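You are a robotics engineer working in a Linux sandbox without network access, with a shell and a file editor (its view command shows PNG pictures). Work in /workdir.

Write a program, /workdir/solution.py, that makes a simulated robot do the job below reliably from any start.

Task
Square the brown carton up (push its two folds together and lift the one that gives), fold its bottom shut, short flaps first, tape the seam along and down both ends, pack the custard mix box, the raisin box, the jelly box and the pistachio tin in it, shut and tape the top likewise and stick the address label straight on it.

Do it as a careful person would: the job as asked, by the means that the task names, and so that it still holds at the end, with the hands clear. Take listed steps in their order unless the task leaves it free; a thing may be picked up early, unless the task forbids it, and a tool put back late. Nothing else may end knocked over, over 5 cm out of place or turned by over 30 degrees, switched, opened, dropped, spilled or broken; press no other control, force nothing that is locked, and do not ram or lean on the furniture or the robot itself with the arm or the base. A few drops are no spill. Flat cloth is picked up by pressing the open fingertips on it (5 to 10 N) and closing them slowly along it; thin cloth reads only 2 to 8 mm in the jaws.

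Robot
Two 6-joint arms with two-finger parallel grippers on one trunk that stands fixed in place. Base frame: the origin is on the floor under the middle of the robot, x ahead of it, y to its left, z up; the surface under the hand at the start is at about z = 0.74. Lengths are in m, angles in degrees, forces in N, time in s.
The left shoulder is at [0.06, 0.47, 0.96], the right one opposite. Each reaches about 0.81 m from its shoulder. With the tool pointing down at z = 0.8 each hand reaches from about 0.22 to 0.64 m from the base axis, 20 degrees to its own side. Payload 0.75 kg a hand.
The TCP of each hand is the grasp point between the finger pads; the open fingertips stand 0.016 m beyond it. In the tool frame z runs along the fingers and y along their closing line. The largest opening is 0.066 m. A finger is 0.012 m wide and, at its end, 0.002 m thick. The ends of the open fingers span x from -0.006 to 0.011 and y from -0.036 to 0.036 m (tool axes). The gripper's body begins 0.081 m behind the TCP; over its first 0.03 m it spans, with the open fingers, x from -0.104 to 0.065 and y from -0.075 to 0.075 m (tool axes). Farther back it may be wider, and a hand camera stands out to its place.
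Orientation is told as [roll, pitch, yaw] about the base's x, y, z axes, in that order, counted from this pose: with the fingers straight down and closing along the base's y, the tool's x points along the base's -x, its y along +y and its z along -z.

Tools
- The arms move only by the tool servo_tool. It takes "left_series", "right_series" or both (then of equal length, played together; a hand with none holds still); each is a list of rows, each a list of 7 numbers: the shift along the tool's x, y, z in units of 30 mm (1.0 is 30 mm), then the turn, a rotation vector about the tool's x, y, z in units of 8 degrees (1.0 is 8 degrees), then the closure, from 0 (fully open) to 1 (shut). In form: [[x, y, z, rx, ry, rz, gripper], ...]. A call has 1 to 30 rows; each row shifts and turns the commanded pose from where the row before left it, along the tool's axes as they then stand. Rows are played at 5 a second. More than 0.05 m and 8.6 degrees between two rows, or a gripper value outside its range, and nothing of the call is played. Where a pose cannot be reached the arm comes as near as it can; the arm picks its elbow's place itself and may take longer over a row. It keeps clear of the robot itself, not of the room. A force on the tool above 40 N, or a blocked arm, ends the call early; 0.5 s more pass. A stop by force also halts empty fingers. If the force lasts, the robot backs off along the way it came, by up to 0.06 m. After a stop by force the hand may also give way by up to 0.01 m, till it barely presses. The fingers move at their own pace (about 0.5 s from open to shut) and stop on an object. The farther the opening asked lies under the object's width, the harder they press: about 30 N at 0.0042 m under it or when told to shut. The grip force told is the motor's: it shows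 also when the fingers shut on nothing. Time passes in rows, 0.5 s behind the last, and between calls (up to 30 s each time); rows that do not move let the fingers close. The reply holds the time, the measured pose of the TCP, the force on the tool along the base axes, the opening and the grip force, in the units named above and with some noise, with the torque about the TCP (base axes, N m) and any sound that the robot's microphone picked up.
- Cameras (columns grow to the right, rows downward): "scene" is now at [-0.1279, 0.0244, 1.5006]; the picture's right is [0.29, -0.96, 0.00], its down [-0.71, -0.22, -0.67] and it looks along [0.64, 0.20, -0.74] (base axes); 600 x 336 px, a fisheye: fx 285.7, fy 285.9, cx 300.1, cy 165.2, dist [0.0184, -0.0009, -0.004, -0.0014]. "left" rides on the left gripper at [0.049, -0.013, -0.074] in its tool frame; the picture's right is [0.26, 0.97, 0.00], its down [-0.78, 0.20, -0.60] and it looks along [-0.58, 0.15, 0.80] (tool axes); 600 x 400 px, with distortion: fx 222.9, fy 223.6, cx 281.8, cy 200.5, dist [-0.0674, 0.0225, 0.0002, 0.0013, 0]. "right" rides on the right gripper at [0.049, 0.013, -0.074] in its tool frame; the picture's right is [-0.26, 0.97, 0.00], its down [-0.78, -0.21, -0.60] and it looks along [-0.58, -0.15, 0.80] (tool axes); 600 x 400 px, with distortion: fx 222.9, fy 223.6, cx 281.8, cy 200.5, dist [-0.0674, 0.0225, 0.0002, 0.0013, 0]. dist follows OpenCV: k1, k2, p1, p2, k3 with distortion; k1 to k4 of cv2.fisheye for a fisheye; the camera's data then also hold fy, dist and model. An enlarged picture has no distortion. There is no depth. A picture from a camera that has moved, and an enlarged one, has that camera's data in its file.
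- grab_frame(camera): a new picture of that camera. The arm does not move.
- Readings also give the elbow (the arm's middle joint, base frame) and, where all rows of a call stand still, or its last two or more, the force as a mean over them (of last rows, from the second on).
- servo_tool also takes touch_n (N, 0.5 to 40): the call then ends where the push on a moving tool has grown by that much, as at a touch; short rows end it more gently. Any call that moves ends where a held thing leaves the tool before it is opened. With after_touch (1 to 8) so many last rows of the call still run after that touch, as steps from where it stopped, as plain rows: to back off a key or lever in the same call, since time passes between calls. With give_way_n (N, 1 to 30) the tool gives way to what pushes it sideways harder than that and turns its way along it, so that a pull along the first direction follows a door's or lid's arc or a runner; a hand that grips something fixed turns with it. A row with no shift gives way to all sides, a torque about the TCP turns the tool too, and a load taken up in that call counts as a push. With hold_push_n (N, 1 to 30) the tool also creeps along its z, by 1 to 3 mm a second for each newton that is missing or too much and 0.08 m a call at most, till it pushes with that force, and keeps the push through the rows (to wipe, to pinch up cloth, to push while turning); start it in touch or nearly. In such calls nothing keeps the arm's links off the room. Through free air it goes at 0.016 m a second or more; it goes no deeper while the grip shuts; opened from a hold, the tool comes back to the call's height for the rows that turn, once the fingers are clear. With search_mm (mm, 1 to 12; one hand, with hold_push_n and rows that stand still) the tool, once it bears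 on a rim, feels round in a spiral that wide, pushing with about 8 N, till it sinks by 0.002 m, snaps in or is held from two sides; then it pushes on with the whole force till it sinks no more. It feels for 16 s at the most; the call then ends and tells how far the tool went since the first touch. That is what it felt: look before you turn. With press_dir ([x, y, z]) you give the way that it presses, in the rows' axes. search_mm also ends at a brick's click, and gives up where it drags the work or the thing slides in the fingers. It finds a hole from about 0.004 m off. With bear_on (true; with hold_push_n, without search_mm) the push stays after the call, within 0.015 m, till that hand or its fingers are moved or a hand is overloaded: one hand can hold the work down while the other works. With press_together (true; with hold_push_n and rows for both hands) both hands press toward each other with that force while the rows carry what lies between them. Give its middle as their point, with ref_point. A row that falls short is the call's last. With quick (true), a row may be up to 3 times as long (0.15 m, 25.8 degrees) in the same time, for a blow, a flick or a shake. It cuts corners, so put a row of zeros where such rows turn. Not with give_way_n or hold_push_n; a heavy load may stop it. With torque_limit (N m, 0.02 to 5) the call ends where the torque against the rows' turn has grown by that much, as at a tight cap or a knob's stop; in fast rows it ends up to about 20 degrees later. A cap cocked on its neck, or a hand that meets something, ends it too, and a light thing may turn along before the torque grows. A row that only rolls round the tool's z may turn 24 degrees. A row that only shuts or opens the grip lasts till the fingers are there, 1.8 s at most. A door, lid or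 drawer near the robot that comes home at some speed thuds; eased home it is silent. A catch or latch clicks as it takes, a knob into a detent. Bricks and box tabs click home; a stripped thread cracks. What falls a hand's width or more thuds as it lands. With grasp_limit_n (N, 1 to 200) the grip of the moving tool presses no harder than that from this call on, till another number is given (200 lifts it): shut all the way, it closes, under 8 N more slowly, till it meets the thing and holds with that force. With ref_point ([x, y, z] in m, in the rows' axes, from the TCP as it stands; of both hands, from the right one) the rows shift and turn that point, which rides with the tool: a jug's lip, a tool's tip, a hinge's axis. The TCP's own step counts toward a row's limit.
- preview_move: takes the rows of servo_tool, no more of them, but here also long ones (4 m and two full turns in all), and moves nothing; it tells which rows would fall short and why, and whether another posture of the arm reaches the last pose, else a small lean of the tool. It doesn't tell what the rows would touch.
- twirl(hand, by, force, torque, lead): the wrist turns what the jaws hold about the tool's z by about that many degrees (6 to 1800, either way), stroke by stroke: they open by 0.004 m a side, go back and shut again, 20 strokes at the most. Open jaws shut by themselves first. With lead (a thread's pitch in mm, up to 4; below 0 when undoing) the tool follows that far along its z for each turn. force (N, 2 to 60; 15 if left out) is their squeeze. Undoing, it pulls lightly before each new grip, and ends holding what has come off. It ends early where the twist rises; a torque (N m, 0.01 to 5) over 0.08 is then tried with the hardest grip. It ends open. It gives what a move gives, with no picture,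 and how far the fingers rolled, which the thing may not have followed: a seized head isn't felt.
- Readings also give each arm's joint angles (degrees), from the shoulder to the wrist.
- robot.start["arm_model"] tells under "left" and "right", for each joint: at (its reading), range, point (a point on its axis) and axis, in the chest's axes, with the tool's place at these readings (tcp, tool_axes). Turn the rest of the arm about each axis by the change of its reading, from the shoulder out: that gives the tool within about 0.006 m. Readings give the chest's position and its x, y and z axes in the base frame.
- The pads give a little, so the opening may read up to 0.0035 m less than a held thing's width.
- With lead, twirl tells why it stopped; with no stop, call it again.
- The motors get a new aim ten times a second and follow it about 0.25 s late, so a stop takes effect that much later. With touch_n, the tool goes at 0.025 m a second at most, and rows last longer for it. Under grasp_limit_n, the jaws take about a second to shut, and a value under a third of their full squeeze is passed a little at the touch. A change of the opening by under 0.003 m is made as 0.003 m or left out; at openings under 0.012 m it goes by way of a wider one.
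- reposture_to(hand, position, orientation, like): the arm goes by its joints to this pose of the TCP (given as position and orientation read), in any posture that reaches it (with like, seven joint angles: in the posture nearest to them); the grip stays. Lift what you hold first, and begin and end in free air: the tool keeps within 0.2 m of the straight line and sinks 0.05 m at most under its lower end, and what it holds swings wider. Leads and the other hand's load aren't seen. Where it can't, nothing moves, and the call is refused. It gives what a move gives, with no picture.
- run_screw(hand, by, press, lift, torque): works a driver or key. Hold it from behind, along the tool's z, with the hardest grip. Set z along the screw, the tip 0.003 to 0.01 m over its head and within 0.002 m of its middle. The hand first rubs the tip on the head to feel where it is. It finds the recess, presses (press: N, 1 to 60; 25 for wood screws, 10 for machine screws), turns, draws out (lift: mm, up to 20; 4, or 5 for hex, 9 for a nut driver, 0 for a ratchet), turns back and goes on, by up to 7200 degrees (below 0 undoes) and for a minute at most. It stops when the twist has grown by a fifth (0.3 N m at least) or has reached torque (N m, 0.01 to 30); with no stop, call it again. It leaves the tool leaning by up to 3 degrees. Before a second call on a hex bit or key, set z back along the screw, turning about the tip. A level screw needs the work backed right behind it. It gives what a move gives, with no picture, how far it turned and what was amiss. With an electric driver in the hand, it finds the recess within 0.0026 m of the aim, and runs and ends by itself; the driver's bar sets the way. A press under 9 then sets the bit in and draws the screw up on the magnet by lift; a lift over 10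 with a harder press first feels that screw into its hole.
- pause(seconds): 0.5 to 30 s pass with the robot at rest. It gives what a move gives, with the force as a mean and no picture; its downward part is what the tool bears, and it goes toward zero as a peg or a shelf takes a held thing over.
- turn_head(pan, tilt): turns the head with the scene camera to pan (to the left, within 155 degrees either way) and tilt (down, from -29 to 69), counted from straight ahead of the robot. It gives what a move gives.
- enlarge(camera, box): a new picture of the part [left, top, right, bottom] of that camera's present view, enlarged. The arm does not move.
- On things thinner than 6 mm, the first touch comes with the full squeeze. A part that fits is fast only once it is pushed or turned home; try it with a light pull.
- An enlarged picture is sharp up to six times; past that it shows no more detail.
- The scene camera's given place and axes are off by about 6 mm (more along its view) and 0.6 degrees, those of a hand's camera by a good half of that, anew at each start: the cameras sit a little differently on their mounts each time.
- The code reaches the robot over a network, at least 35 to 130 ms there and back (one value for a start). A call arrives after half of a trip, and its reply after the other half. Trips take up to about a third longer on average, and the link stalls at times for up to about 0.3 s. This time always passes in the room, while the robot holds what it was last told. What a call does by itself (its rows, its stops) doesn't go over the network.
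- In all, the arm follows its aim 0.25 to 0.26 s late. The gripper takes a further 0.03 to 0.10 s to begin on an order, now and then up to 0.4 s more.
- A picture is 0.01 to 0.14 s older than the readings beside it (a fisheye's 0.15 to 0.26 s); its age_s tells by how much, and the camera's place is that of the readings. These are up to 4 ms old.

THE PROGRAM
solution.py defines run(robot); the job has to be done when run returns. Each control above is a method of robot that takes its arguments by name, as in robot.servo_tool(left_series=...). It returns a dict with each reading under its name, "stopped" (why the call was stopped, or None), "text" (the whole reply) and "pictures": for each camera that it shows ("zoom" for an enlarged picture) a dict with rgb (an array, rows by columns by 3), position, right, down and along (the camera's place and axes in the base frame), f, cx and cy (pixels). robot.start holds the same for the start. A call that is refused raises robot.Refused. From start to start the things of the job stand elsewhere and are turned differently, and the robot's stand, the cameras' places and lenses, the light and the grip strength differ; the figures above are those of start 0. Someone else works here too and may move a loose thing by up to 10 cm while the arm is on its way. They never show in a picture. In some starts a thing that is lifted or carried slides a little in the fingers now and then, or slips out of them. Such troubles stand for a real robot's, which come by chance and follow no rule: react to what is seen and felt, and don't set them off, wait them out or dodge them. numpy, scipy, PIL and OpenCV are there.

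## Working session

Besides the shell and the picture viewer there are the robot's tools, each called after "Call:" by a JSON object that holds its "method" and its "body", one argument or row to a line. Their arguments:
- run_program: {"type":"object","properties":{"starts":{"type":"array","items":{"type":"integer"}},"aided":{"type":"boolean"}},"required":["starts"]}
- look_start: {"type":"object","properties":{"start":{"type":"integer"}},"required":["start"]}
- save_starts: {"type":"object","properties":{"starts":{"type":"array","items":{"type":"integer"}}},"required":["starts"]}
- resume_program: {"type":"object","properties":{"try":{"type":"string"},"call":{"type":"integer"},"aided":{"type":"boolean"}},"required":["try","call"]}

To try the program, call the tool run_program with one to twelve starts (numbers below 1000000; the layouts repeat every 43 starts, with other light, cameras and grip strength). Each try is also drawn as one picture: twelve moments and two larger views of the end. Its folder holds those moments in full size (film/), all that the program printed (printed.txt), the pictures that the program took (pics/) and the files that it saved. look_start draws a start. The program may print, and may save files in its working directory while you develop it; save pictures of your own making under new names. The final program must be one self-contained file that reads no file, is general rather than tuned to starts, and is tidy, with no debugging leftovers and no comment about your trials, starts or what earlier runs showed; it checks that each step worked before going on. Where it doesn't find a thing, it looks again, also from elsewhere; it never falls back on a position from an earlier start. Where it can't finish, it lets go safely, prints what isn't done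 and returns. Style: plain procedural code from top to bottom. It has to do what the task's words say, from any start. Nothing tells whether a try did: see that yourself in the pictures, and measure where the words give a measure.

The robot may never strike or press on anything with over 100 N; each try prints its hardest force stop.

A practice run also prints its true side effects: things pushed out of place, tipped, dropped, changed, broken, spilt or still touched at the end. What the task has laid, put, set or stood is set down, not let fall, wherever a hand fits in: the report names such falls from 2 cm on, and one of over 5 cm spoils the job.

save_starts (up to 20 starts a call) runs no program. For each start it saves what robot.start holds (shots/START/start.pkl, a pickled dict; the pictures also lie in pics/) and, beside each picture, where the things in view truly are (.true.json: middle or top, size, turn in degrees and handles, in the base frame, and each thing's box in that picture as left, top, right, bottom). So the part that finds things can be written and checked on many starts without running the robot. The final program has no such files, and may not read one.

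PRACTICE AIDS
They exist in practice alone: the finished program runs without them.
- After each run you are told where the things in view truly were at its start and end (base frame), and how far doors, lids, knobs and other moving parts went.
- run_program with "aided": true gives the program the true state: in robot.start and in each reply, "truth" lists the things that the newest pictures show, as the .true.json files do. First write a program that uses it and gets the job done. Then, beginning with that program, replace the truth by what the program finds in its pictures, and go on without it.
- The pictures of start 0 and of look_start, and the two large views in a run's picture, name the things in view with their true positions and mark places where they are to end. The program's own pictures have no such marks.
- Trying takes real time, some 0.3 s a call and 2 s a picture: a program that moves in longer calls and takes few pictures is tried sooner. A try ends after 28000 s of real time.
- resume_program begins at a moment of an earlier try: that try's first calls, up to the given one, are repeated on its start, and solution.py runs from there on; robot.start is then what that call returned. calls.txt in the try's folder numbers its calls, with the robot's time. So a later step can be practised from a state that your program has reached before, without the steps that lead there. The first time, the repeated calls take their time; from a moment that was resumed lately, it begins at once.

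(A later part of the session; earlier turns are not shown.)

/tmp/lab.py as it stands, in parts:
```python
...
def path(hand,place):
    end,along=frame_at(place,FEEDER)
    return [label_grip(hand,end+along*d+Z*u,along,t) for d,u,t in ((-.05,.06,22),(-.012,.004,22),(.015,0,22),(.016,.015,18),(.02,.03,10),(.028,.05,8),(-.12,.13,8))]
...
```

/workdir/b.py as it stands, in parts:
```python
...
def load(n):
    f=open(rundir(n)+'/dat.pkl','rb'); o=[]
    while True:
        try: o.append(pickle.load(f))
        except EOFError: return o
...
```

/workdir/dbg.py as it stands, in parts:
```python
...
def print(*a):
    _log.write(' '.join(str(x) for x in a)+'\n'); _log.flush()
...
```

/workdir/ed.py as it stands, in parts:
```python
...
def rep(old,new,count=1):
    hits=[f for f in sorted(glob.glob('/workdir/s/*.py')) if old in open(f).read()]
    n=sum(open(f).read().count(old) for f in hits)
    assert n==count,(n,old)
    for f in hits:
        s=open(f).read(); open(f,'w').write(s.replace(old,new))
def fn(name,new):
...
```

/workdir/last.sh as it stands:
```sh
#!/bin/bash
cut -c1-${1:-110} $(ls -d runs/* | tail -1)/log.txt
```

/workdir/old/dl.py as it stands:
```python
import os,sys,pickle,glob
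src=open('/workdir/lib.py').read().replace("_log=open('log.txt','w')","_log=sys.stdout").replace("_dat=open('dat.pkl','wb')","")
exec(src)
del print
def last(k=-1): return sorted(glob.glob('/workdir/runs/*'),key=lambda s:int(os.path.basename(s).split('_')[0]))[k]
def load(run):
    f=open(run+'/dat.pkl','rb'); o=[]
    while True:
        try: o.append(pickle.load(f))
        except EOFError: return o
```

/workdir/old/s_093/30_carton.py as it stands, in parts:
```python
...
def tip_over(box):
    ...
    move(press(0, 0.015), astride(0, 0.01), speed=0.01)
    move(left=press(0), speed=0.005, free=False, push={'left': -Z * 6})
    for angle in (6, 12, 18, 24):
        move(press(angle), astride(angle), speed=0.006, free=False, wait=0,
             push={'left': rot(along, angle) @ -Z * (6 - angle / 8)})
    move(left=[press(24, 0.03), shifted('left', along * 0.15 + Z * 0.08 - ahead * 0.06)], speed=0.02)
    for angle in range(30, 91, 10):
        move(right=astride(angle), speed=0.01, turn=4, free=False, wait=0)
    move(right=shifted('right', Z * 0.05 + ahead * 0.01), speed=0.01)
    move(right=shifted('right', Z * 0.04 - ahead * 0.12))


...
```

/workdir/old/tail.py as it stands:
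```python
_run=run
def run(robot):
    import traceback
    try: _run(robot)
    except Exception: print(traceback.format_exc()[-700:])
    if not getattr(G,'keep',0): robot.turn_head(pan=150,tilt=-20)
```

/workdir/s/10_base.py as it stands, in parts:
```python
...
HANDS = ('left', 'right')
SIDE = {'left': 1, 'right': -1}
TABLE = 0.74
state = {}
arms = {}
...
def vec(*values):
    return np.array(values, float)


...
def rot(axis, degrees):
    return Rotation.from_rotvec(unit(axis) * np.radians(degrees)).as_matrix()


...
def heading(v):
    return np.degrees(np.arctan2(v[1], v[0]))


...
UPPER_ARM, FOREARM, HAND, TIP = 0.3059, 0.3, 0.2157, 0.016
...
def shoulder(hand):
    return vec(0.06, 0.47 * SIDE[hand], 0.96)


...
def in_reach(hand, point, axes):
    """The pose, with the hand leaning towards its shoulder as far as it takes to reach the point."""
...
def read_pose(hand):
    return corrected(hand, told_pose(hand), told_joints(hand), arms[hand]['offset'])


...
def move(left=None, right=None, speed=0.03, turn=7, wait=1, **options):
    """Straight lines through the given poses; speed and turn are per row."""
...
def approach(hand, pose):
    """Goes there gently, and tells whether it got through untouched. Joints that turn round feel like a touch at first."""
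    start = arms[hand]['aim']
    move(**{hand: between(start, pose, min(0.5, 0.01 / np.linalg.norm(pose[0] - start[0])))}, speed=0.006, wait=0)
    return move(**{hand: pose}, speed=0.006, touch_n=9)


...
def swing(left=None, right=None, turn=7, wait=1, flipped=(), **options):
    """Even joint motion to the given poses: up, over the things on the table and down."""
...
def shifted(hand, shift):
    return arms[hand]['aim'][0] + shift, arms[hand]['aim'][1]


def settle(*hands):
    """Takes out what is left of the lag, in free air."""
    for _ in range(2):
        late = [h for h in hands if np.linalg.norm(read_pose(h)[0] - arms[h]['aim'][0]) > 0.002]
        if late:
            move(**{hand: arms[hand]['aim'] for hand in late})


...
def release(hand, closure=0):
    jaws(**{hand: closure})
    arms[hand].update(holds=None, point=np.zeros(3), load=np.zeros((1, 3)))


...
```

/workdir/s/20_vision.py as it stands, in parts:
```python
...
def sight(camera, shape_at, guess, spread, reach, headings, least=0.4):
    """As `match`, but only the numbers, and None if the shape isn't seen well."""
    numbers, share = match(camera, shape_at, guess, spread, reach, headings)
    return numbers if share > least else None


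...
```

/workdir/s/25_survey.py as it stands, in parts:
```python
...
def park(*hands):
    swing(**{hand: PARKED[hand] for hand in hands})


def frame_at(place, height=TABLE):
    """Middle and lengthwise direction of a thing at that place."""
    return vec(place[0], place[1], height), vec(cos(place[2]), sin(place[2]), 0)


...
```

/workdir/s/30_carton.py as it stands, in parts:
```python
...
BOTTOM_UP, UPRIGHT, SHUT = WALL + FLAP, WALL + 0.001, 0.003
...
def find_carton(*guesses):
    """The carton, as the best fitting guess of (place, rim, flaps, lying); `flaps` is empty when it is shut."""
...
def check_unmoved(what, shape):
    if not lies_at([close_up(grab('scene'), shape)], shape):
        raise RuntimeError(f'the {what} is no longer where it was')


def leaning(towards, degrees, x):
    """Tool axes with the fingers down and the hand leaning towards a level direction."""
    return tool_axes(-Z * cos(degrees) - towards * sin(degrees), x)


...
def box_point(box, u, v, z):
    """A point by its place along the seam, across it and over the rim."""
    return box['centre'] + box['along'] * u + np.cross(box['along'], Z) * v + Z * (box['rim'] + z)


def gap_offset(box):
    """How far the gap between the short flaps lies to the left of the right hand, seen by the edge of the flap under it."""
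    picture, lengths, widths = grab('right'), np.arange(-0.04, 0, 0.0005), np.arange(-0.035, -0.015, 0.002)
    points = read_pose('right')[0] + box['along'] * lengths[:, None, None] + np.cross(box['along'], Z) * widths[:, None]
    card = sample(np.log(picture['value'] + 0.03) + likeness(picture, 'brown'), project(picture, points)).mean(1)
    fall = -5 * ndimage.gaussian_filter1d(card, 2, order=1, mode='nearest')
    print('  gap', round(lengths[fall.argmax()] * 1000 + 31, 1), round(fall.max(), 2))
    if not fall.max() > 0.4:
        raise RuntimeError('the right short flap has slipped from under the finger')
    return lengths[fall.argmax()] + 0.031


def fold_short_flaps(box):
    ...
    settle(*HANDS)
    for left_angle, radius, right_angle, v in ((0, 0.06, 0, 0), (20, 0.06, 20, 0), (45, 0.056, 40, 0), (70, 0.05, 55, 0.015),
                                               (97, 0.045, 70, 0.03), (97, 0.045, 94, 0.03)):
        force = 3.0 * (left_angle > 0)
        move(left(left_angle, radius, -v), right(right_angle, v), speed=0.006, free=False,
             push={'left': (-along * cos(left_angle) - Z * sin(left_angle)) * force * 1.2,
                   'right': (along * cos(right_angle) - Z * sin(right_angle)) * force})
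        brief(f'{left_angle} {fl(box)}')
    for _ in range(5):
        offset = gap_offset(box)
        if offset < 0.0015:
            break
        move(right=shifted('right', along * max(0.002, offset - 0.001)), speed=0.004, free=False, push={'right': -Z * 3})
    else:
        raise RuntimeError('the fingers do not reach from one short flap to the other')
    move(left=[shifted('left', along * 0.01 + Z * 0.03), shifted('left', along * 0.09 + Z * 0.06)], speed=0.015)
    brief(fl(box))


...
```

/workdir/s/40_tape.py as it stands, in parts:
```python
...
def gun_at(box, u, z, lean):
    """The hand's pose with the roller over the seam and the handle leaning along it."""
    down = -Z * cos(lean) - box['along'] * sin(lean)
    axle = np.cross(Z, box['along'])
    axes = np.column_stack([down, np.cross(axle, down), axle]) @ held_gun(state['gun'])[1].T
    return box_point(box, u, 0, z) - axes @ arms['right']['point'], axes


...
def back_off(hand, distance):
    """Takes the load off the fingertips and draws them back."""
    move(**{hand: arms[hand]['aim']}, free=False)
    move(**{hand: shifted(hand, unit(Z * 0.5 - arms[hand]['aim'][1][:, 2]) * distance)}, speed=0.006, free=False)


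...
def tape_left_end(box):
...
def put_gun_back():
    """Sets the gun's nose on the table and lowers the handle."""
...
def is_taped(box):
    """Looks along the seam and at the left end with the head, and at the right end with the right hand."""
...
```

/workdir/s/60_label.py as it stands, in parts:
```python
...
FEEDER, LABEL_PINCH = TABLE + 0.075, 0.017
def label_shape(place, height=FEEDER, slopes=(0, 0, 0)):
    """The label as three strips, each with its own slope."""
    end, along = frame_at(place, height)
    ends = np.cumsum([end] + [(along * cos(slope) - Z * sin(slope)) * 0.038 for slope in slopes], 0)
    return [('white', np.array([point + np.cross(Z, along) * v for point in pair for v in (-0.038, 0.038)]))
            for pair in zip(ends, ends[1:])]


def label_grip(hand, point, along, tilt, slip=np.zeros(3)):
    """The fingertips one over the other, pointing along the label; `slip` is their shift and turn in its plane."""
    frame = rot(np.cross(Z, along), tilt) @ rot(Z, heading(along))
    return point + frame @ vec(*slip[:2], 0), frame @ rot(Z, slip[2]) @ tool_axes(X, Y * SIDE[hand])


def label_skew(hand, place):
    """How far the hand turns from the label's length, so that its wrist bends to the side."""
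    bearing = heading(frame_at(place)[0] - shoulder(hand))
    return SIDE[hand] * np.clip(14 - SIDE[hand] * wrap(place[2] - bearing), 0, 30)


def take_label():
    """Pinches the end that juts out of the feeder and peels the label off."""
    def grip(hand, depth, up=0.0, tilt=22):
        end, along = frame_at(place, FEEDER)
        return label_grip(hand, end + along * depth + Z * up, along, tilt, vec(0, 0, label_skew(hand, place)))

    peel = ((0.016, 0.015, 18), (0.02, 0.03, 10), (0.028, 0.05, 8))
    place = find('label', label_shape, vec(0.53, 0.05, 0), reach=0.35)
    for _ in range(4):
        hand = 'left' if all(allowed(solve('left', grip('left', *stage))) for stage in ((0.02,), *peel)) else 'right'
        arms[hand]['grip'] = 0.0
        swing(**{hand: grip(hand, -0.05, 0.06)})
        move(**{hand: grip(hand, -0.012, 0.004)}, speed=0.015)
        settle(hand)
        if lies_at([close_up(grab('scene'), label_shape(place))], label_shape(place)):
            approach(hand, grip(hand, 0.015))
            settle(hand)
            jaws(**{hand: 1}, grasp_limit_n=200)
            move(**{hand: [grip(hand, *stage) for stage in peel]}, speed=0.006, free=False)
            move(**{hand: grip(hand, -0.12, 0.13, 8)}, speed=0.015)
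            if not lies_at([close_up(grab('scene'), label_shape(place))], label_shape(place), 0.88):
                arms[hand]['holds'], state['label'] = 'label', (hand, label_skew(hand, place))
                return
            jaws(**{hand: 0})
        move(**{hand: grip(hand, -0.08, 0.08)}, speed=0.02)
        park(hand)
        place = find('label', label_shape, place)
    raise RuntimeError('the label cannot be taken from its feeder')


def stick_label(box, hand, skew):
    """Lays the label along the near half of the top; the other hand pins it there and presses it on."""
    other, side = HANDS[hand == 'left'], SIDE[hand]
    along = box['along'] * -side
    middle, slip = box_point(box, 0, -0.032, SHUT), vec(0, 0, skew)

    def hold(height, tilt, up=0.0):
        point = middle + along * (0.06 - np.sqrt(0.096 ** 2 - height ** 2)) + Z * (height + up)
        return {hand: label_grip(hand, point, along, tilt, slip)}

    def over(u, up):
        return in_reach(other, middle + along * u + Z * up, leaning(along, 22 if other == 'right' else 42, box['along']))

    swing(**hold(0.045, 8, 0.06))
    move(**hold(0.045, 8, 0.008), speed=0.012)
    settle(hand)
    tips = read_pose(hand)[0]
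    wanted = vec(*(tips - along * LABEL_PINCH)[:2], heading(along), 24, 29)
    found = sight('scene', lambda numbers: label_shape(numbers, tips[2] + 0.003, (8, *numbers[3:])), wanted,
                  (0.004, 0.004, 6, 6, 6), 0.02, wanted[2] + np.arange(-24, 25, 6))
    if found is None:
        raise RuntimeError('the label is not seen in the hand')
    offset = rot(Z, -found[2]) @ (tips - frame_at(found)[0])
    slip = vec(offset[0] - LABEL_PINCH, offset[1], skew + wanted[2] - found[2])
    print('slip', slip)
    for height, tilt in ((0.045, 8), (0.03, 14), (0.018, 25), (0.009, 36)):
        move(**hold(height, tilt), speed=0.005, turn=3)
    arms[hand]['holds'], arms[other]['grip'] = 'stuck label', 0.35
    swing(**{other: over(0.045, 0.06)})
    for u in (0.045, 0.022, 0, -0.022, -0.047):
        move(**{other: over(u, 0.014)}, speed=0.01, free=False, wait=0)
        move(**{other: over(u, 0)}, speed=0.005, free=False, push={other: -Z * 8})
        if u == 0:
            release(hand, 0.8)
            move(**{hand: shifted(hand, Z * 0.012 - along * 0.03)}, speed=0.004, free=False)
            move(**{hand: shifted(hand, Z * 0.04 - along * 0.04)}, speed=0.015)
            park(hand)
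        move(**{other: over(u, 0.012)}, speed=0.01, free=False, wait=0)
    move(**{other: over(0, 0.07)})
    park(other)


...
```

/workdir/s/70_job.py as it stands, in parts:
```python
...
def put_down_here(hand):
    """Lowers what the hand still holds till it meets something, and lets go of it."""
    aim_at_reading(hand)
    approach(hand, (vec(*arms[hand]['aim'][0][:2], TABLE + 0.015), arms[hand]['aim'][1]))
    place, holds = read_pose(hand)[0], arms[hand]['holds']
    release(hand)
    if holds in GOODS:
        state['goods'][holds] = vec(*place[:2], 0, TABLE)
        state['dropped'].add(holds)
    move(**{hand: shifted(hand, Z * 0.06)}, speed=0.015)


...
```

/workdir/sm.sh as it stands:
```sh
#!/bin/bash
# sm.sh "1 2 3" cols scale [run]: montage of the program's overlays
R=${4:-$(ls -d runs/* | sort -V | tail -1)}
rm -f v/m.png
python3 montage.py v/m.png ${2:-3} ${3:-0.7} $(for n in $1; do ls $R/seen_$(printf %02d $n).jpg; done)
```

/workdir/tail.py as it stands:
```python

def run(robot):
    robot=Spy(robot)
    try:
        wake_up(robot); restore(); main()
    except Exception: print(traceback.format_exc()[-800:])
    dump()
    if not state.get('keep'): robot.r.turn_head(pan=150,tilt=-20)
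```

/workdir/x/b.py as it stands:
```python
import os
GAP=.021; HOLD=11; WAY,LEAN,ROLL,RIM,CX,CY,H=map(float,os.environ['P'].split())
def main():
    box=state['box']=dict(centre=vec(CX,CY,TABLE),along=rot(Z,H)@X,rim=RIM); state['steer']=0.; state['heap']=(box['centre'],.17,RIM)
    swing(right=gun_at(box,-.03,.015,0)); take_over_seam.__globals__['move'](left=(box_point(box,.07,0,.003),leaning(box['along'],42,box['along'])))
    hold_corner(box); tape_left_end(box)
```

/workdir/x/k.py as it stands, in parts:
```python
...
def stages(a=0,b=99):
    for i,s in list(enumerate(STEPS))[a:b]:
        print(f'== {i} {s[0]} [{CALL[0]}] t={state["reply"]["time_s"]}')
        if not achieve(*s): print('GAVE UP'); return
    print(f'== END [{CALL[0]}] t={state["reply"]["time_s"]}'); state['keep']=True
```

```bash
cd /workdir && cat dl.py | head -30; cat > /tmp/m.py <<'E'
from dl import *
import b,glob,os
for r in sorted(glob.glob('runs/09[35]_*')):
    D=b.load(os.path.basename(r)); done=set()
    for d in D:
        K=d[4]
        if d[1]['right']['holds']=='tape gun' and 'gun' in K and K['gun'][0]!=0 and tuple(K['gun']) not in done:
            done.add(tuple(K['gun'])); arms.update(d[1]); state.update(K); out=[]
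            for u,z,lean in ((0.126,-0.008,69),(0.124,-0.042,69),(0.126,-0.008,62),(0.145,-0.04,42),(0.16,0.04,25)):
                t,a=gun_at(K['box'],u,z,lean); out.append(np.linalg.norm(t-a[:,2]*HAND-shoulder('right')))
            print(os.path.basename(r),np.round(K['box']['place'],3),np.round(K['gun'][:3],0),np.round(out,3))
E
PYTHONPATH=.:$PYTHONPATH python3 /tmp/m.py
```

```text
import sys; sys.path.insert(0,'/workdir')
import b as B, pickle, glob, json, os
exec(B.sources())
np.set_printoptions(precision=4, suppress=True, linewidth=200)
def loadf(path):
    f=open(path,'rb'); o=[]
    while True:
        try: o.append(pickle.load(f))
        except EOFError: return o
093_start14 [  0.379  -0.208 123.333] [ 0. 44. -0.] [0.563 0.555 0.553 0.521 0.533]
093_start14 [  0.372  -0.221 123.887] [ 1. 45. -0.] [0.541 0.538 0.526 0.485 0.481]
093_start20 [  0.377  -0.216 120.416] [-0. 47. -1.] [0.579 0.572 0.569 0.535 0.546]
093_start20 [  0.366  -0.223 118.527] [ 0. 46. -1.] [0.571 0.568 0.556 0.512 0.503]
093_start21 [  0.381  -0.211 122.126] [ 0. 45.  0.] [0.572 0.565 0.562 0.529 0.541]
093_start21 [  0.369  -0.22  118.402] [ 1. 45.  0.] [0.572 0.569 0.557 0.513 0.503]
093_start22 [  0.379  -0.214 121.544] [-0. 45. -1.] [0.569 0.563 0.56  0.528 0.539]
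093_start22 [  0.375  -0.205 121.71 ] [ 0. 46.  0.] [0.573 0.57  0.558 0.516 0.508]
093_start23 [  0.384  -0.215 123.7  ] [ 0. 46.  1.] [0.559 0.552 0.55  0.518 0.533]
093_start25 [  0.384  -0.211 121.024] [ 0. 46.  0.] [0.578 0.571 0.568 0.535 0.546]
093_start25 [  0.387  -0.214 121.402] [-0. 47.  0.] [0.578 0.571 0.568 0.536 0.548]
093_start26 [  0.384  -0.214 122.068] [ 1. 45.  0.] [0.567 0.56  0.557 0.524 0.537]
093_start26 [  0.374  -0.205 118.245] [ 1. 45.  0.] [0.589 0.586 0.574 0.529 0.518]
093_start27 [  0.305  -0.156 101.478] [ 1. 48. -0.] [0.724 0.718 0.71  0.665 0.65 ]
093_start4 [  0.38   -0.215 122.019] [ 0. 46.  0.] [0.569 0.562 0.559 0.526 0.538]
093_start4 [  0.372  -0.21  122.013] [ 1. 45. -0.] [0.562 0.559 0.547 0.504 0.498]
093_start7 [  0.378  -0.21  120.821] [ 0. 45. -1.] [0.576 0.569 0.566 0.532 0.543]
093_start7 [  0.37   -0.225 120.287] [ 0. 48.  0.] [0.556 0.553 0.54  0.496 0.489]
095_start10 [  0.375  -0.214 119.403] [ 0. 47.  0.] [0.586 0.579 0.576 0.542 0.551]
095_start10 [  0.36   -0.216 122.909] [ 1. 47.  0.] [0.556 0.553 0.541 0.498 0.492]
095_start20 [  0.377  -0.213 120.715] [ 0. 47. -1.] [0.578 0.571 0.568 0.535 0.545]
095_start20 [  0.366  -0.224 119.164] [ 1. 47. -1.] [0.568 0.565 0.553 0.509 0.5  ]
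095_start21 [  0.381  -0.209 122.041] [ 0. 44.  0.] [0.572 0.564 0.562 0.529 0.54 ]
095_start21 [  0.373  -0.213 123.88 ] [ 1. 44.  0.] [0.548 0.545 0.534 0.492 0.487]
095_start23 [  0.381  -0.209 121.803] [ 0. 47.  1.] [0.581 0.573 0.571 0.537 0.549]
095_start23 [  0.377  -0.205 122.019] [ 0. 46.  1.] [0.568 0.565 0.553 0.511 0.504]
095_start24 [  0.38   -0.208 123.478] [-0. 47.  0.] [0.565 0.558 0.555 0.523 0.536]
095_start24 [  0.365  -0.211 125.249] [ 0. 47. -0.] [0.541 0.539 0.527 0.486 0.482]
095_start25 [  0.378  -0.212 121.638] [ 0. 50.  0.] [0.589 0.581 0.579 0.545 0.557]
095_start25 [  0.37   -0.218 117.679] [ 0. 48. -0.] [0.588 0.585 0.573 0.528 0.518]
095_start27 [  0.375  -0.21  120.56 ] [-0. 48.  0.] [0.583 0.576 0.573 0.539 0.549]
095_start27 [  0.373  -0.202 119.037] [ 2. 46. -1.] [0.587 0.584 0.571 0.528 0.517]
095_start43 [  0.372  -0.207 119.129] [ 0. 50.  0.] [0.605 0.598 0.595 0.559 0.567]
095_start46 [  0.381  -0.21  121.986] [ 0. 46. -0.] [0.572 0.565 0.563 0.53  0.541]
095_start46 [  0.376  -0.208 119.663] [ 0. 46. -0.] [0.578 0.575 0.563 0.52  0.511]
095_start51 [  0.38   -0.217 121.686] [ 0. 48. -0.] [0.571 0.563 0.561 0.528 0.54 ]
095_start51 [  0.367  -0.217 123.477] [ 0. 46.  0.] [0.548 0.546 0.534 0.492 0.487]
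095_start58 [  0.385  -0.212 120.607] [ 0. 45. -0.] [0.575 0.568 0.566 0.532 0.543]
095_start58 [  0.374  -0.211 118.019] [ 0. 45. -0.] [0.582 0.579 0.567 0.523 0.513]
095_start61 [  0.38   -0.209 120.777] [ 0. 45.  0.] [0.578 0.571 0.568 0.535 0.545]
095_start61 [  0.37   -0.222 120.088] [-0. 46.  0.] [0.561 0.559 0.546 0.504 0.496]
```

```bash
cd /workdir && grep -h -A0 "gap " runs/095_start43/log.txt | head; grep -n "in_reach" s/*.py | cut -c1-170; grep -n "shifted(" s/*.py | wc -l
```

```text
  gap 7.5 1.88
  gap 2.0 1.99
  gap 2.0 1.94
  gap 2.0 2.01
  gap -5.0 0.5
--
  gap 1.5 1.76
  gap 1.5 1.86
  gap 1.0 1.77
s/10_base.py:119:def in_reach(hand, point, axes):
s/30_carton.py:92:        poses = {hand: in_reach(hand, middle + ahead * aside + across * SIDE[hand] * (half + 0.002 + out)
s/30_carton.py:156:    return {'left': in_reach('left', foot + rise + along * (0.002 + out) + Z * (0.001 + up), leaning(along, left_tilt, -ahead)),
s/30_carton.py:213:               in_reach('left', corner + along * 0.41 + Z * 0.25, leaning(along, 22, -ahead))], speed=0.02)
s/30_carton.py:386:        return {'left': in_reach('left', middle + tips + along * up, leaning(way, 55, way)),
s/30_carton.py:387:                'right': in_reach('right', middle - tips, leaning(-way, 17, -way)),
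s/30_carton.py:412:        return in_reach('right', foot + rot(along, angle) @ tips + lean @ Z * (0.002 + back), lean @ leaning(-along, 50, along))
s/30_carton.py:416:        return in_reach('left', foot + rot(along, angle) @ tip, leaning(along, 45, along))
s/30_carton.py:429:    move(right=in_reach('right', *shifted('right', Z * 0.05 + ahead * 0.01)), speed=0.01)
s/50_pack.py:33:        return in_reach('left', frame_at(numbers, top + up)[0], leaning(along, 42, along))
s/60_label.py:68:        return in_reach(other, middle + along * u + Z * up, leaning(along, 22 if other == 'right' else 42, box['along']))
s/70_job.py:114:        move(**{hand: in_reach(hand, vec(x, y, max(z + 0.01, TABLE + (0.24 if y < -0.08 else 0.1))), arms[hand]['aim'][1])}, speed=0.015)
27
```

```bash
cd /workdir && cp -r s old/s_095 && cat > /tmp/e.py <<'E'
from ed import *
fn('in_reach','''def in_reach(hand, point, axes, held=np.zeros(3), reach=0.582):
    """The pose that brings the fingertips, or a held point, there; the hand leans towards its shoulder as far as that takes."""
    back, arm = shoulder(hand) - point, held + Z * HAND
    for lean in range(46):
        leant = rot(np.cross(back, axes @ arm), lean) @ axes
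        if np.linalg.norm(back + leant @ arm) < reach:
            break
    return point - leant @ held, leant
''')
rep("    return arms[hand]['aim'][0] + shift, arms[hand]['aim'][1]","    return in_reach(hand, arms[hand]['aim'][0] + shift, arms[hand]['aim'][1], reach=0.596)")
rep("move(right=in_reach('right', *shifted('right', Z * 0.05 + ahead * 0.01)), speed=0.01)","move(right=shifted('right', Z * 0.05 + ahead * 0.01), speed=0.01)")
rep("move(**{hand: in_reach(hand, vec(x, y, max(z + 0.01, TABLE + (0.24 if y < -0.08 else 0.1))), arms[hand]['aim'][1])}, speed=0.015)",
    "move(**{hand: shifted(hand, Z * max(0.01, TABLE + (0.24 if y < -0.08 else 0.1) - z))}, speed=0.015)")
rep("    return box_point(box, u, 0, z) - axes @ arms['right']['point'], axes","    return in_reach('right', box_point(box, u, 0, z), axes, arms['right']['point'], 0.592)")
rep("approach(hand, (vec(*arms[hand]['aim'][0][:2], TABLE + 0.015), arms[hand]['aim'][1]))","approach(hand, shifted(hand, Z * (TABLE + 0.015 - arms[hand]['aim'][0][2])))")
rep("""    if not fall.max() > 0.4:
        raise RuntimeError('the right short flap has slipped from under the finger')
    return lengths[fall.argmax()] + 0.031""","""    offset = lengths[fall.argmax()] + 0.031
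    if not fall.max() > 0.4 or offset < -0.0047:
        raise RuntimeError('the right short flap has slipped from under the finger')
    return offset""")
rep("""    for _ in range(5):
        offset = gap_offset(box)
        if offset < 0.0015:
            break
        move(right=shifted('right', along * max(0.002, offset - 0.001)), speed=0.004, free=False, push={'right': -Z * 3})""",
"""    for enough in (0.0017, 0.0022, 0.0032, 0.0042, 0.0042):
        offset = gap_offset(box)
        if offset < enough:
            break
        move(right=shifted('right', along * max(0.002, offset - 0.001)), speed=0.004, free=False, push={'right': -Z * 3})""")
rep("""                arms[hand]['holds'], state['label'] = 'label', (hand, label_skew(hand, place))
""","""                arms[hand].update(holds='label', load=np.array([(x, y, 0.1) for x in (-0.07, 0.07) for y in (-0.04, 0.04)]))
                state['label'] = hand, label_skew(hand, place)
""")
fn('stick_label','''def stick_label(box, hand, skew):
    """Lays the label along the near half of the top; the other hand pins it there, and the right one presses the rest on."""
    other, along = HANDS[hand == 'left'], box['along'] * -SIDE[hand]
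    middle, slip = box_point(box, 0, -0.032, SHUT), vec(0, 0, skew)

    def hold(height, tilt, up=0.0):
        point = middle + along * (0.06 - np.sqrt(0.096 ** 2 - height ** 2)) + Z * (height + up)
        return {hand: label_grip(hand, point, along, tilt, slip)}

    def over(presser, u, up):
        axes = leaning(box['along'] * SIDE[presser], 22 if presser == 'right' else 42, box['along'])
        return {presser: in_reach(presser, middle + along * u + Z * up, axes)}

    def press(presser, *places):
        if arms[presser]['grip'] != 0.35:
            arms[presser]['grip'] = 0.35
            swing(**over(presser, places[0], 0.06))
        for u in places:
            move(**over(presser, u, 0.014), speed=0.01, free=False, wait=0)
            move(**over(presser, u, 0), speed=0.005, free=False, push={presser: -Z * 8})
            if u != 0:
                move(**over(presser, u, 0.012), speed=0.01, free=False, wait=0)

    swing(**hold(0.045, 8, 0.06))
    move(**hold(0.045, 8, 0.008), speed=0.012)
    settle(hand)
    check_unmoved('carton', box['shape'])
    tips = read_pose(hand)[0]
    wanted = vec(*(tips - along * LABEL_PINCH)[:2], heading(along), 24, 29)
    found = sight('scene', lambda numbers: label_shape(numbers, tips[2] + 0.003, (8, *numbers[3:])), wanted,
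                  (0.004, 0.004, 6, 6, 6), 0.02, wanted[2] + np.arange(-24, 25, 6))
    if found is None:
        raise RuntimeError('the label is not seen in the hand')
    offset = rot(Z, -found[2]) @ (tips - frame_at(found)[0])
    slip = vec(offset[0] - LABEL_PINCH, offset[1], skew + wanted[2] - found[2])
    print('slip', slip)
    for height, tilt in ((0.045, 8), (0.03, 14), (0.018, 25), (0.009, 36)):
        move(**hold(height, tilt), speed=0.005, turn=3)
    arms[hand]['holds'] = 'stuck label'
    XXX
''')
E
sed -n 1,40p ed.py
```

```text
import glob
def rep(old,new,count=1):
    hits=[f for f in sorted(glob.glob('/workdir/s/*.py')) if old in open(f).read()]
    n=sum(open(f).read().count(old) for f in hits)
    assert n==count,(n,old)
    for f in hits:
        s=open(f).read(); open(f,'w').write(s.replace(old,new))
def fn(name,new):
    import re
    for f in sorted(glob.glob('/workdir/s/*.py')):
        s=open(f).read(); m=re.search(r'^def '+name+r'\(.*?(?=^\S|\Z)',s,re.S|re.M)
        if m:
            m=re.search(r'^def '+name+r'\([^\n]*\n(?:(?:[ \t][^\n]*)?\n)*',s,re.M)
            tail='\n\n' if m.end()<len(s) else ''
            open(f,'w').write(s[:m.start()]+(new.strip('\n')+'\n'+tail if new.strip() else '')+s[m.end():]); return
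    raise KeyError(name)
```

```bash
cd /workdir && python3 - <<'E'
s=open('/tmp/e.py').read()
s=s[:s.index("fn('stick_label'")]
s+='''
fn('stick_label',\'\'\'def press_label(hand, box, places):
    """Presses on the label at these places along the seam, and stays on the last one."""
    def over(u, up):
        axes = leaning(box['along'] * SIDE[hand], 22 if hand == 'right' else 42, box['along'])
        return {hand: in_reach(hand, box_point(box, u, LABEL_ASIDE, SHUT + up), axes)}

    arms[hand]['grip'] = 0.35
    swing(**over(places[0], 0.06))
    for before, u in zip(places[:1] + places, places):
        move(**over(before, 0.014), speed=0.01, free=False)
        move(**over(u, 0.014), speed=0.01, free=False, wait=0)
        move(**over(u, 0), speed=0.005, free=False, push={hand: -Z * 8})


def lift_off(hand):
    move(**{hand: shifted(hand, Z * 0.014)}, speed=0.01, free=False)
    move(**{hand: shifted(hand, Z * 0.055)})
    park(hand)


def stick_label(box, hand, skew):
    """Lays the label along the near half of the top; the other hand pins it there, and the right one presses the rest on."""
    other, along = HANDS[hand == 'left'], box['along'] * -SIDE[hand]
    middle, slip = box_point(box, 0, LABEL_ASIDE, SHUT), vec(0, 0, skew)

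    def hold(height, tilt, up=0.0):
        point = middle + along * (0.06 - np.sqrt(0.096 ** 2 - height ** 2)) + Z * (height + up)
        return {hand: label_grip(hand, point, along, tilt, slip)}

    swing(**hold(0.045, 8, 0.06))
    move(**hold(0.045, 8, 0.008), speed=0.012)
    settle(hand)
    check_unmoved('carton', box['shape'])
    tips = read_pose(hand)[0]
    wanted = vec(*(tips - along * LABEL_PINCH)[:2], heading(along), 24, 29)
    found = sight('scene', lambda numbers: label_shape(numbers, tips[2] + 0.003, (8, *numbers[3:])), wanted,
                  (0.004, 0.004, 6, 6, 6), 0.02, wanted[2] + np.arange(-24, 25, 6))
    if found is None:
        raise RuntimeError('the label is not seen in the hand')
    offset = rot(Z, -found[2]) @ (tips - frame_at(found)[0])
    slip = vec(offset[0] - LABEL_PINCH, offset[1], skew + wanted[2] - found[2])
    print('slip', slip)
    for height, tilt in ((0.045, 8), (0.03, 14), (0.018, 25), (0.009, 36)):
        move(**hold(height, tilt), speed=0.005, turn=3)
    arms[hand]['holds'] = 'stuck label'
    press_label(other, box, [u * SIDE[other] for u in (0.045, 0.022, 0)])
    release(hand, 0.8)
    move(**{hand: shifted(hand, Z * 0.012 - along * 0.03)}, speed=0.004, free=False)
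    move(**{hand: shifted(hand, Z * 0.04 - along * 0.04)}, speed=0.015)
    park(hand)
    lift_off(other)
    press_label('right', box, [u * SIDE[hand] for u in (0.022, 0.047)])
    lift_off('right')
\'\'\')
rep("FEEDER, LABEL_PINCH = TABLE + 0.075, 0.017","FEEDER, LABEL_PINCH, LABEL_ASIDE = TABLE + 0.075, 0.017, -0.032")
rep("box_point(box, 0.057, -0.032, SHUT)","box_point(box, 0.057, LABEL_ASIDE, SHUT)")
'''
open('/tmp/e.py','w').write(s)
E
PYTHONPATH=.:$PYTHONPATH python3 /tmp/e.py && cat > x/q.py <<'E'
def main():
    arms['right']['load']=np.array([(x, y, 0.1) for x in (-0.07, 0.07) for y in (-0.04, 0.04)])
    stages(11,12)
E
./b.py k,q 095_start21 627
```

```text
resume 095_start21 627
```

Call:
{"method": "resume_program", "body": {
  "try": "095_start21",
  "call": 627,
  "aided": true
}}

```text
start 21: the program ran to its end; ended at 1260 s after 46 calls; force stops 0; side effects: none; picture: runs/096_start21/film.png
truly, at the start (base frame, m): custard mix box middle [0.338, 0.045, 0.771], turned -87.0 degrees; brown carton inside top [0.431, -0.151, 0.818], turned -117.0 degrees; raisin box middle [0.448, 0.04, 0.765], turned -87.0 degrees; jelly box middle [0.448, 0.16, 0.764], turned -3.0 degrees; pistachio tin middle [0.338, 0.17, 0.771], turned -90.0 degrees; address label middle [0.638, 0.056, 0.815], turned -72.0 degrees; brown carton left bottom flap middle [0.408, -0.106, 0.748], turned to 0.0 degrees (shut 90.0, open 0.0); brown carton front bottom flap middle [0.391, -0.131, 0.742], turned to 0.0 degrees (shut 90.0, open 0.0); brown carton left wall middle [0.487, -0.145, 0.748], turned to 2.0 degrees (shut 90.0, open 0.0); brown carton back bottom flap middle [0.324, -0.266, 0.751], turned to 0.0 degrees (shut 90.0, open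 0.0); goods board middle [0.398, 0.1, 0.745], turned -90.0 degrees; brown carton back wall middle [0.406, -0.306, 0.751], turned to 178.0 degrees (shut 90.0, open 0.0); brown carton left top flap middle [0.565, -0.184, 0.748], turned to 0.0 degrees (shut 90.0, open 0.0); brown carton front top flap middle [0.555, -0.213, 0.742], turned to 0.0 degrees (shut 90.0, open 0.0); brown carton back top flap middle [0.488, -0.347, 0.751], turned to 0.0 degrees (shut 90.0, open 0.0); label feeder middle [0.663, 0.064, 0.777], turned -72.0 degrees
truly, at the end (base frame, m): brown carton middle [0.442, -0.172, 0.795], turned -55.0 degrees; custard mix box middle [0.406, -0.253, 0.768], turned -54.0 degrees; brown carton inside top [0.378, -0.216, 0.748], turned -55.0 degrees; raisin box middle [0.352, -0.177, 0.805], turned 127.0 degrees; jelly box middle [0.405, -0.253, 0.803], turned -56.0 degrees; pistachio tin middle [0.349, -0.177, 0.769], turned 135.0 degrees; address label middle [0.353, -0.234, 0.85], turned 34.0 degrees; red tape gun middle [0.467, -0.599, 0.769], turned -5.0 degrees; brown carton right top flap middle [0.417, -0.273, 0.844], turned to 89.9 degrees (shut 90.0, open 0.0); brown carton right wall middle [0.439, -0.304, 0.795], turned to 89.5 degrees (shut 90.0, open 0.0); brown carton back top flap middle [0.347, -0.239, 0.848], turned to 90.2 degrees (shut 90.0, open 0.0); brown carton back wall middle [0.316, -0.26, 0.795], turned to 90.5 degrees (shut 90.0, open 0.0)
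truly, parts that move: brown carton left bottom flap turns from 90 (shut) to 0 (open) degrees: 0 at the start, 0 to 101.8 on the way, 89.7 at the end; brown carton front bottom flap turns from 90 (shut) to 0 (open) degrees: 0 at the start, -2.8 to 90.3 on the way, 90 at the end; brown carton left wall turns from 90 (shut) to 0 (open) degrees: 2 at the start, 2 to 135 on the way, 89.5 at the end; brown carton back bottom flap turns from 90 (shut) to 0 (open) degrees: 0 at the start, -11.4 to 90.3 on the way, 90 at the end; brown carton back wall turns from 90 (shut) to 0 (open) degrees: 178 at the start, 45 to 178 on the way, 90.5 at the end; brown carton left top flap turns from 90 (shut) to 0 (open) degrees: 0 at the start, 0 to 104.3 on the way, 89.9 at the end; brown carton front top flap turns from 90 (shut) to 0 (open) degrees: 0 at the start, -47.7 to 90.3 on the way, 90.2 at the end; brown carton back top flap turns from 90 (shut) to 0 (open) degrees: 0 at the start, -50.8 to 90.3 on the way, 90.2 at the end
```

```bash
cd /workdir && ./last.sh 200; ./sm.sh "2 3 4" 3 0.8; cat > x/q.py <<'E'
def main():
    box=state['box']
    tape_left_end(box)
    put_gun_back()
    back_off('left', 0.05)
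    release('left')
    park(*HANDS)
    print(is_taped(find_carton((box['place'], box['rim'], (), False))))
E
./b.py k,q 095_start43 270
```

```text
== 11 stick the label on [0] t=1180.3
[2] seen 1 scene 378,-219 [124.5   0.3] 0.81 120
  lies [-0.2  0.2] 0.77 122
[11] seen 2 scene 376,-269 [124.9  23.5  28.6] 1.00 86
slip [-0.0013  0.0019 -0.4722]
[44] seen 3 scene 376,-217 [124.   -1.4] 0.79 149
[46] seen 4 scene 320,-188 [-56.] 1.00 81
LAB uvz=0,-31,110 yaw=-1 tilt=0 z=[0.85, 0.85] c=378,-217
== END [46] t=1259.3
resume 095_start43 270
```

View /workdir/v/m.png

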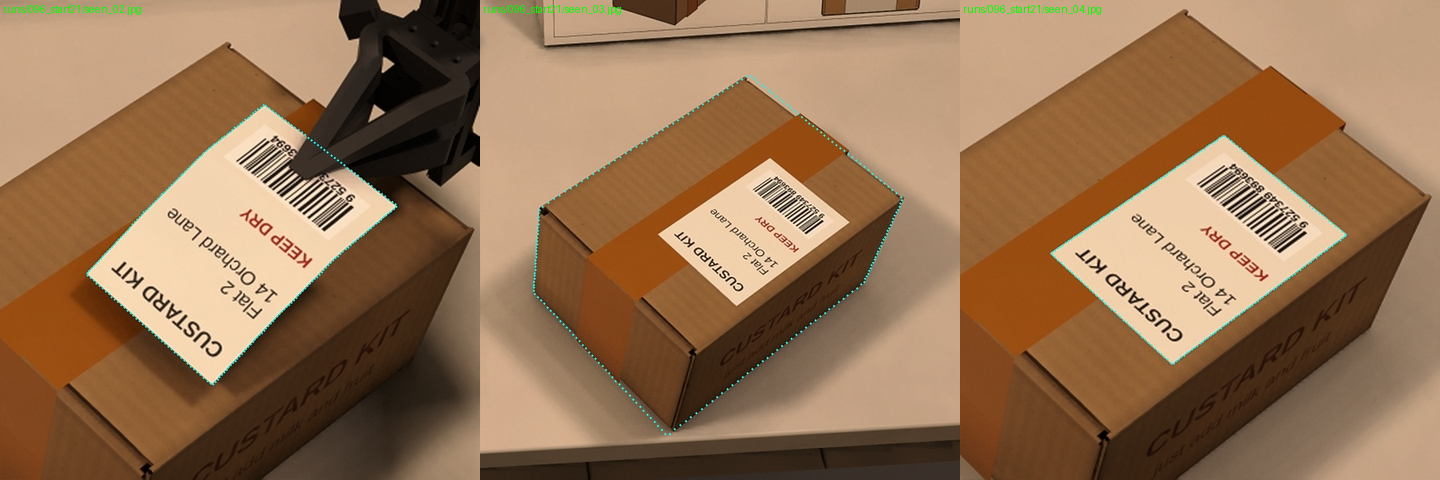

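Call:
{"method": "resume_program", "body": {
  "try": "095_start43",
  "call": 270,
  "aided": true
}}

```text
start 43: the program ran to its end; ended at 551 s after 39 calls; force stops 0; side effects: none; picture: runs/097_start43/film.png
truly, at the start (base frame, m): brown carton middle [0.346, -0.129, 0.742], turned -94.0 degrees; custard mix box middle [0.314, 0.103, 0.771], turned -85.0 degrees; brown carton inside top [0.299, -0.126, 0.818], turned -94.0 degrees; raisin box middle [0.425, 0.102, 0.765], turned -85.0 degrees; jelly box middle [0.421, 0.222, 0.764], turned -1.0 degrees; pistachio tin middle [0.31, 0.228, 0.771], turned -88.0 degrees; address label middle [0.557, 0.116, 0.815], turned -94.0 degrees; goods board middle [0.373, 0.16, 0.745], turned -88.0 degrees; brown carton left wall middle [0.348, -0.099, 0.748], turned to 2.0 degrees (shut 90.0, open 0.0); brown carton left bottom flap middle [0.26, -0.093, 0.748], turned to 0.0 degrees (shut 90.0, open 0.0); brown carton front bottom flap middle [0.255, -0.123, 0.742], turned to 0.0 degrees (shut 90.0, open 0.0); brown carton back wall middle [0.336, -0.279, 0.751], turned to 178.0 degrees (shut 90.0, open 0.0); brown carton left top flap middle [0.435, -0.105, 0.748], turned to 0.0 degrees (shut 90.0, open 0.0); brown carton back bottom flap middle [0.244, -0.272, 0.751], turned to 0.0 degrees (shut 90.0, open 0.0); brown carton front top flap middle [0.437, -0.135, 0.742], turned to 0.0 degrees (shut 90.0, open 0.0); label feeder middle [0.583, 0.114, 0.777], turned -94.0 degrees
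truly, at the end (base frame, m): brown carton middle [0.319, -0.251, 0.869], turned -58.0 degrees; custard mix box middle [0.314, 0.103, 0.771], turned -85.0 degrees; brown carton inside top [0.384, -0.21, 0.916], turned -58.0 degrees; raisin box middle [0.425, 0.102, 0.765], turned -85.0 degrees; jelly box middle [0.421, 0.222, 0.764], turned -1.0 degrees; pistachio tin middle [0.31, 0.228, 0.771], turned -88.0 degrees; address label middle [0.557, 0.116, 0.815], turned -94.0 degrees; red tape gun middle [0.5, -0.561, 0.769], turned -3.0 degrees; brown carton right wall middle [0.441, -0.302, 0.869], turned to 88.8 degrees (shut 90.0, open 0.0); brown carton right bottom flap middle [0.421, -0.27, 0.918], turned to 90.0 degrees (shut 90.0, open 0.0); brown carton front bottom flap middle [0.351, -0.231, 0.922], turned to 90.2 degrees (shut 90.0, open 0.0); goods board middle [0.373, 0.16, 0.745], turned -88.0 degrees; brown carton right top flap middle [0.441, -0.302, 0.782], turned to 0.0 degrees (shut 90.0, open 0.0)
truly, parts that move: brown carton left wall turns from 90 (shut) to 0 (open) degrees: 2 at the start, 2 to 135 on the way, 88.8 at the end; brown carton left bottom flap turns from 90 (shut) to 0 (open) degrees: 0 at the start, 0 to 97.7 on the way, 90 at the end; brown carton front bottom flap turns from 90 (shut) to 0 (open) degrees: 0 at the start, -3 to 90.3 on the way, 90.2 at the end; brown carton back wall turns from 90 (shut) to 0 (open) degrees: 178 at the start, 45 to 178 on the way, 91.2 at the end; brown carton left top flap turns from 90 (shut) to 0 (open) degrees: 0 at the start, 0 to 0 on the way, -0 at the end; brown carton back bottom flap turns from 90 (shut) to 0 (open) degrees: 0 at the start, -12.4 to 90.3 on the way, 90.3 at the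 end; brown carton front top flap turns from 90 (shut) to 0 (open) degrees: 0 at the start, -2.4 to 1.4 on the way, -0.2 at the end; brown carton back top flap turns from 90 (shut) to 0 (open) degrees: 0 at the start, -1.4 to 3.1 on the way, 0.7 at the end
```

```bash
cd /workdir && ./last.sh 150 | tail -22; cat lay.py; python3 lay.py 2; ls shots | tr '\n' ' '
```

```text
[3] 0.08 0.015 rip 74,-2,11 g22.5 true=63,-5,15 dR=2,0,5 c=378,-208
[4] 0.092 0.015 rip 94,-2,8 g22.5 true=84,-5,14 dR=0,0,5 c=378,-208
[5] 0.106 0.012 rip 109,3,4 g22.5 true=99,0,15 dR=1,0,5 c=378,-208
[6] 0.122 0  130,0,-17 g21.6 true=135,-8,-18 dR=0,-2,-1 c=378,-208
[7] 0.126 -0.008  130,0,-22 g21.6 true=134,-7,-23 dR=0,-1,0 c=378,-208
[8] 0.124 -0.008  128,2,-23 g21.6 true=131,-7,-25 dR=0,-2,0 c=378,-208
[9] 0.122 -0.008 rip 113,2,-12 g21.6 true=120,-5,-16 dR=0,-2,-1 c=380,-209
[10] 0.122 -0.025  113,1,-31 g21.9 true=120,-6,-36 dR=-1,-1,-2 c=380,-209
[11] 0.124 -0.025  128,-2,-35 g21.9 true=135,-8,-40 dR=0,-2,-2 c=380,-209
[12] 0.122 -0.025 rip 110,2,-38 g21.9 true=121,-2,-44 dR=0,-1,-2 c=382,-210
[13] 0.122 -0.042  111,-1,-49 g21.9 true=121,-5,-55 dR=0,-1,-2 c=382,-210
[14] 0.124 -0.042  127,-1,-58 g21.9 true=137,-4,-63 dR=0,-1,-2 c=382,-210
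[15] 0.122 -0.042  109,2,-48 g21.9 true=121,-5,-54 dR=0,-2,-2 c=385,-211
[16] 0.122 -0.046  108,-1,-55 g21.9 true=122,-7,-60 dR=0,-1,-2 c=385,-211
[17] 0.122 -0.046  106,-2,-52 g21.9 true=121,-7,-57 dR=0,-1,-2 c=385,-211
[18] 0.122 -0.046 snap 106,-2,-52 g21.9 true=122,-5,-56 dR=0,0,-2 c=385,-211
[19] 0.145 -0.042  151,-1,-50 g21.9 true=166,-3,-54 dR=-1,-1,-2 c=385,-211
[33] seen 1 scene 381,-212 [122.6  -1.8] 0.74 157
  tape 0.47 [1.4 1.3 1.4 1.3 1.3 1.3 1.3 1.3 1.4 1.3 1.3 1.3 1.4 1.3]
  tape 0.55 [0.8 0.8 0.8 0.8 0.8]
  tape 0.49 [1.  1.1 1.  1.  1. ]
True
from dl import *
import json
def layout(n):
    T={}
    for f in glob.glob(f'/workdir/shots/{n}/pics/*.true.json'): T.update({t['name']:t for t in json.load(open(f))['things']})
    P={}
    if 'brown carton' in T:
        t=T['brown carton']; a=-vec(cos(t['yaw']),sin(t['yaw'])); P['carton']=vec(*(vec(*t['centre'][:2])-a*.075),heading(a))
    for g in GOODS:
        if g in T: P[g]=vec(*T[g]['centre'][:2],T[g]['yaw'])
    if 'red tape gun' in T: P['tape gun']=vec(*T['red tape gun']['centre'][:2],T['red tape gun']['yaw'])
    t=T['address label']; h=t['yaw']+90; P['label']=vec(*(vec(*t['centre'][:2])-.057*vec(cos(h),sin(h))),h)
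    for k,g in (('leaf','carton leaflet'),('board','goods board')):
        if g in T: P[k]=vec(*T[g]['centre'][:2],T[g]['yaw'])
    return P
if __name__=='__main__':
    for n in map(int,sys.argv[1:]):
        P=layout(n); print(n,' '.join(f"{k[:4]} {v[0]*1000:.0f},{v[1]*1000:.0f},{v[2]:.0f}" for k,v in P.items() if k not in GOODS))
2 labe 591,-160,1
0 1 10 11 12 13 14 15 16 17 18 19 2 3 4 5 6 7 8 9 
```

```bash
cd /workdir && ls shots/2/pics; python3 - <<'E'
import json,glob
for f in glob.glob('/workdir/shots/2/pics/*.true.json'):
    for t in json.load(open(f))['things']:
        print(f[-20:],t['name'],t.get('centre') or t.get('top'),t.get('yaw'),t.get('size'))
E
python3 lay.py $(seq 0 19); ls -d runs/*start2 looks* 2>/dev/null
```

```text
000_left.json
000_left.png
000_left.true.json
000_right.json
000_right.png
000_right.true.json
000_scene.json
000_scene.png
000_scene.true.json
/000_scene.true.json custard mix box [0.329, -0.092, 0.771] -97.0 [0.095, 0.052, 0.042]
/000_scene.true.json brown carton inside [0.38, -0.312, 0.818] -97.0 [0.198, 0.138]
/000_scene.true.json raisin box [0.436, -0.116, 0.765] -97.0 [0.072, 0.046, 0.03]
/000_scene.true.json jelly box [0.457, 0.002, 0.764] -13.0 [0.078, 0.05, 0.028]
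/000_scene.true.json pistachio tin [0.351, 0.031, 0.771] -100.0 [0.055, 0.055, 0.043]
/000_scene.true.json address label [0.648, -0.159, 0.815] -89.0 [0.076, 0.114, 0.0]
/000_scene.true.json brown carton back bottom flap [0.317, -0.455, 0.751] None None
/000_scene.true.json brown carton front bottom flap [0.336, -0.306, 0.742] None None
/000_scene.true.json brown carton left bottom flap [0.344, -0.277, 0.748] None None
/000_scene.true.json brown carton back wall [0.408, -0.466, 0.751] None None
/000_scene.true.json brown carton left wall [0.43, -0.288, 0.748] None None
/000_scene.true.json brown carton back top flap [0.498, -0.478, 0.751] None None
/000_scene.true.json brown carton left top flap [0.517, -0.299, 0.748] None None
/000_scene.true.json brown carton front top flap [0.517, -0.329, 0.742] None None
/000_right.true.json custard mix box [0.329, -0.092, 0.771] -97.0 [0.095, 0.052, 0.042]
/000_right.true.json brown carton inside [0.38, -0.312, 0.818] -97.0 [0.198, 0.138]
/000_right.true.json raisin box [0.436, -0.116, 0.765] -97.0 [0.072, 0.046, 0.03]
/000_right.true.json jelly box [0.457, 0.002, 0.764] -13.0 [0.078, 0.05, 0.028]
/000_right.true.json pistachio tin [0.351, 0.031, 0.771] -100.0 [0.055, 0.055, 0.043]
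/000_right.true.json address label [0.648, -0.159, 0.815] -89.0 [0.076, 0.114, 0.0]
/000_right.true.json brown carton back bottom flap [0.317, -0.455, 0.751] None None
/000_right.true.json brown carton front bottom flap [0.336, -0.306, 0.742] None None
/000_right.true.json brown carton left bottom flap [0.344, -0.277, 0.748] None None
/000_right.true.json brown carton back wall [0.408, -0.466, 0.751] None None
/000_right.true.json brown carton left wall [0.43, -0.288, 0.748] None None
/000_right.true.json brown carton back top flap [0.498, -0.478, 0.751] None None
/000_right.true.json brown carton left top flap [0.517, -0.299, 0.748] None None
/000_right.true.json brown carton front top flap [0.517, -0.329, 0.742] None None
s/000_left.true.json custard mix box [0.329, -0.092, 0.771] -97.0 [0.095, 0.052, 0.042]
s/000_left.true.json brown carton inside [0.38, -0.312, 0.818] -97.0 [0.198, 0.138]
s/000_left.true.json raisin box [0.436, -0.116, 0.765] -97.0 [0.072, 0.046, 0.03]
s/000_left.true.json jelly box [0.457, 0.002, 0.764] -13.0 [0.078, 0.05, 0.028]
s/000_left.true.json pistachio tin [0.351, 0.031, 0.771] -100.0 [0.055, 0.055, 0.043]
s/000_left.true.json address label [0.648, -0.159, 0.815] -89.0 [0.076, 0.114, 0.0]
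s/000_left.true.json brown carton back bottom flap [0.317, -0.455, 0.751] None None
s/000_left.true.json brown carton front bottom flap [0.336, -0.306, 0.742] None None
s/000_left.true.json brown carton left bottom flap [0.344, -0.277, 0.748] None None
s/000_left.true.json brown carton back wall [0.408, -0.466, 0.751] None None
s/000_left.true.json brown carton left wall [0.43, -0.288, 0.748] None None
s/000_left.true.json brown carton back top flap [0.498, -0.478, 0.751] None None
s/000_left.true.json brown carton left top flap [0.517, -0.299, 0.748] None None
s/000_left.true.json brown carton front top flap [0.517, -0.329, 0.742] None None
0 labe 500,120,-4 boar 373,160,-88
1 cart 399,-195,92 labe 543,190,-32 boar 398,200,-90
2 labe 591,-160,1
3 cart 441,-208,82 labe 606,113,-34 boar 398,150,-90
4 cart 411,-209,96 labe 571,95,4 boar 388,131,-95
5 cart 433,-212,106 labe 538,117,11 boar 398,187,-106
6 cart 395,-119,101 labe 558,113,-7 boar 367,248,110
7 cart 388,-249,82 labe 584,71,-8 boar 424,163,-108
8 cart 486,-104,104 labe 593,192,15 boar 430,269,60
9 cart 401,-248,89 labe 572,82,-26 boar 383,139,-94
10 cart 417,-156,71 labe 515,150,0 boar 348,200,-90
11 labe 517,48,20 boar 348,150,-90
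12 cart 416,-152,84 labe 488,134,7 boar 358,227,-98
13 labe 575,223,-7 boar 370,233,-89
14 labe 567,247,-24 boar 374,275,-172
15 cart 391,-238,114 labe 539,15,1 boar 366,128,-97
16 cart 386,-128,86 labe 565,119,11 boar 359,247,83
17 cart 425,-102,109 labe 554,134,31 boar 384,232,-91
18 labe 468,181,9 boar 358,260,-91
19 cart 397,-100,90 labe 515,200,0 boar 348,250,-90
```

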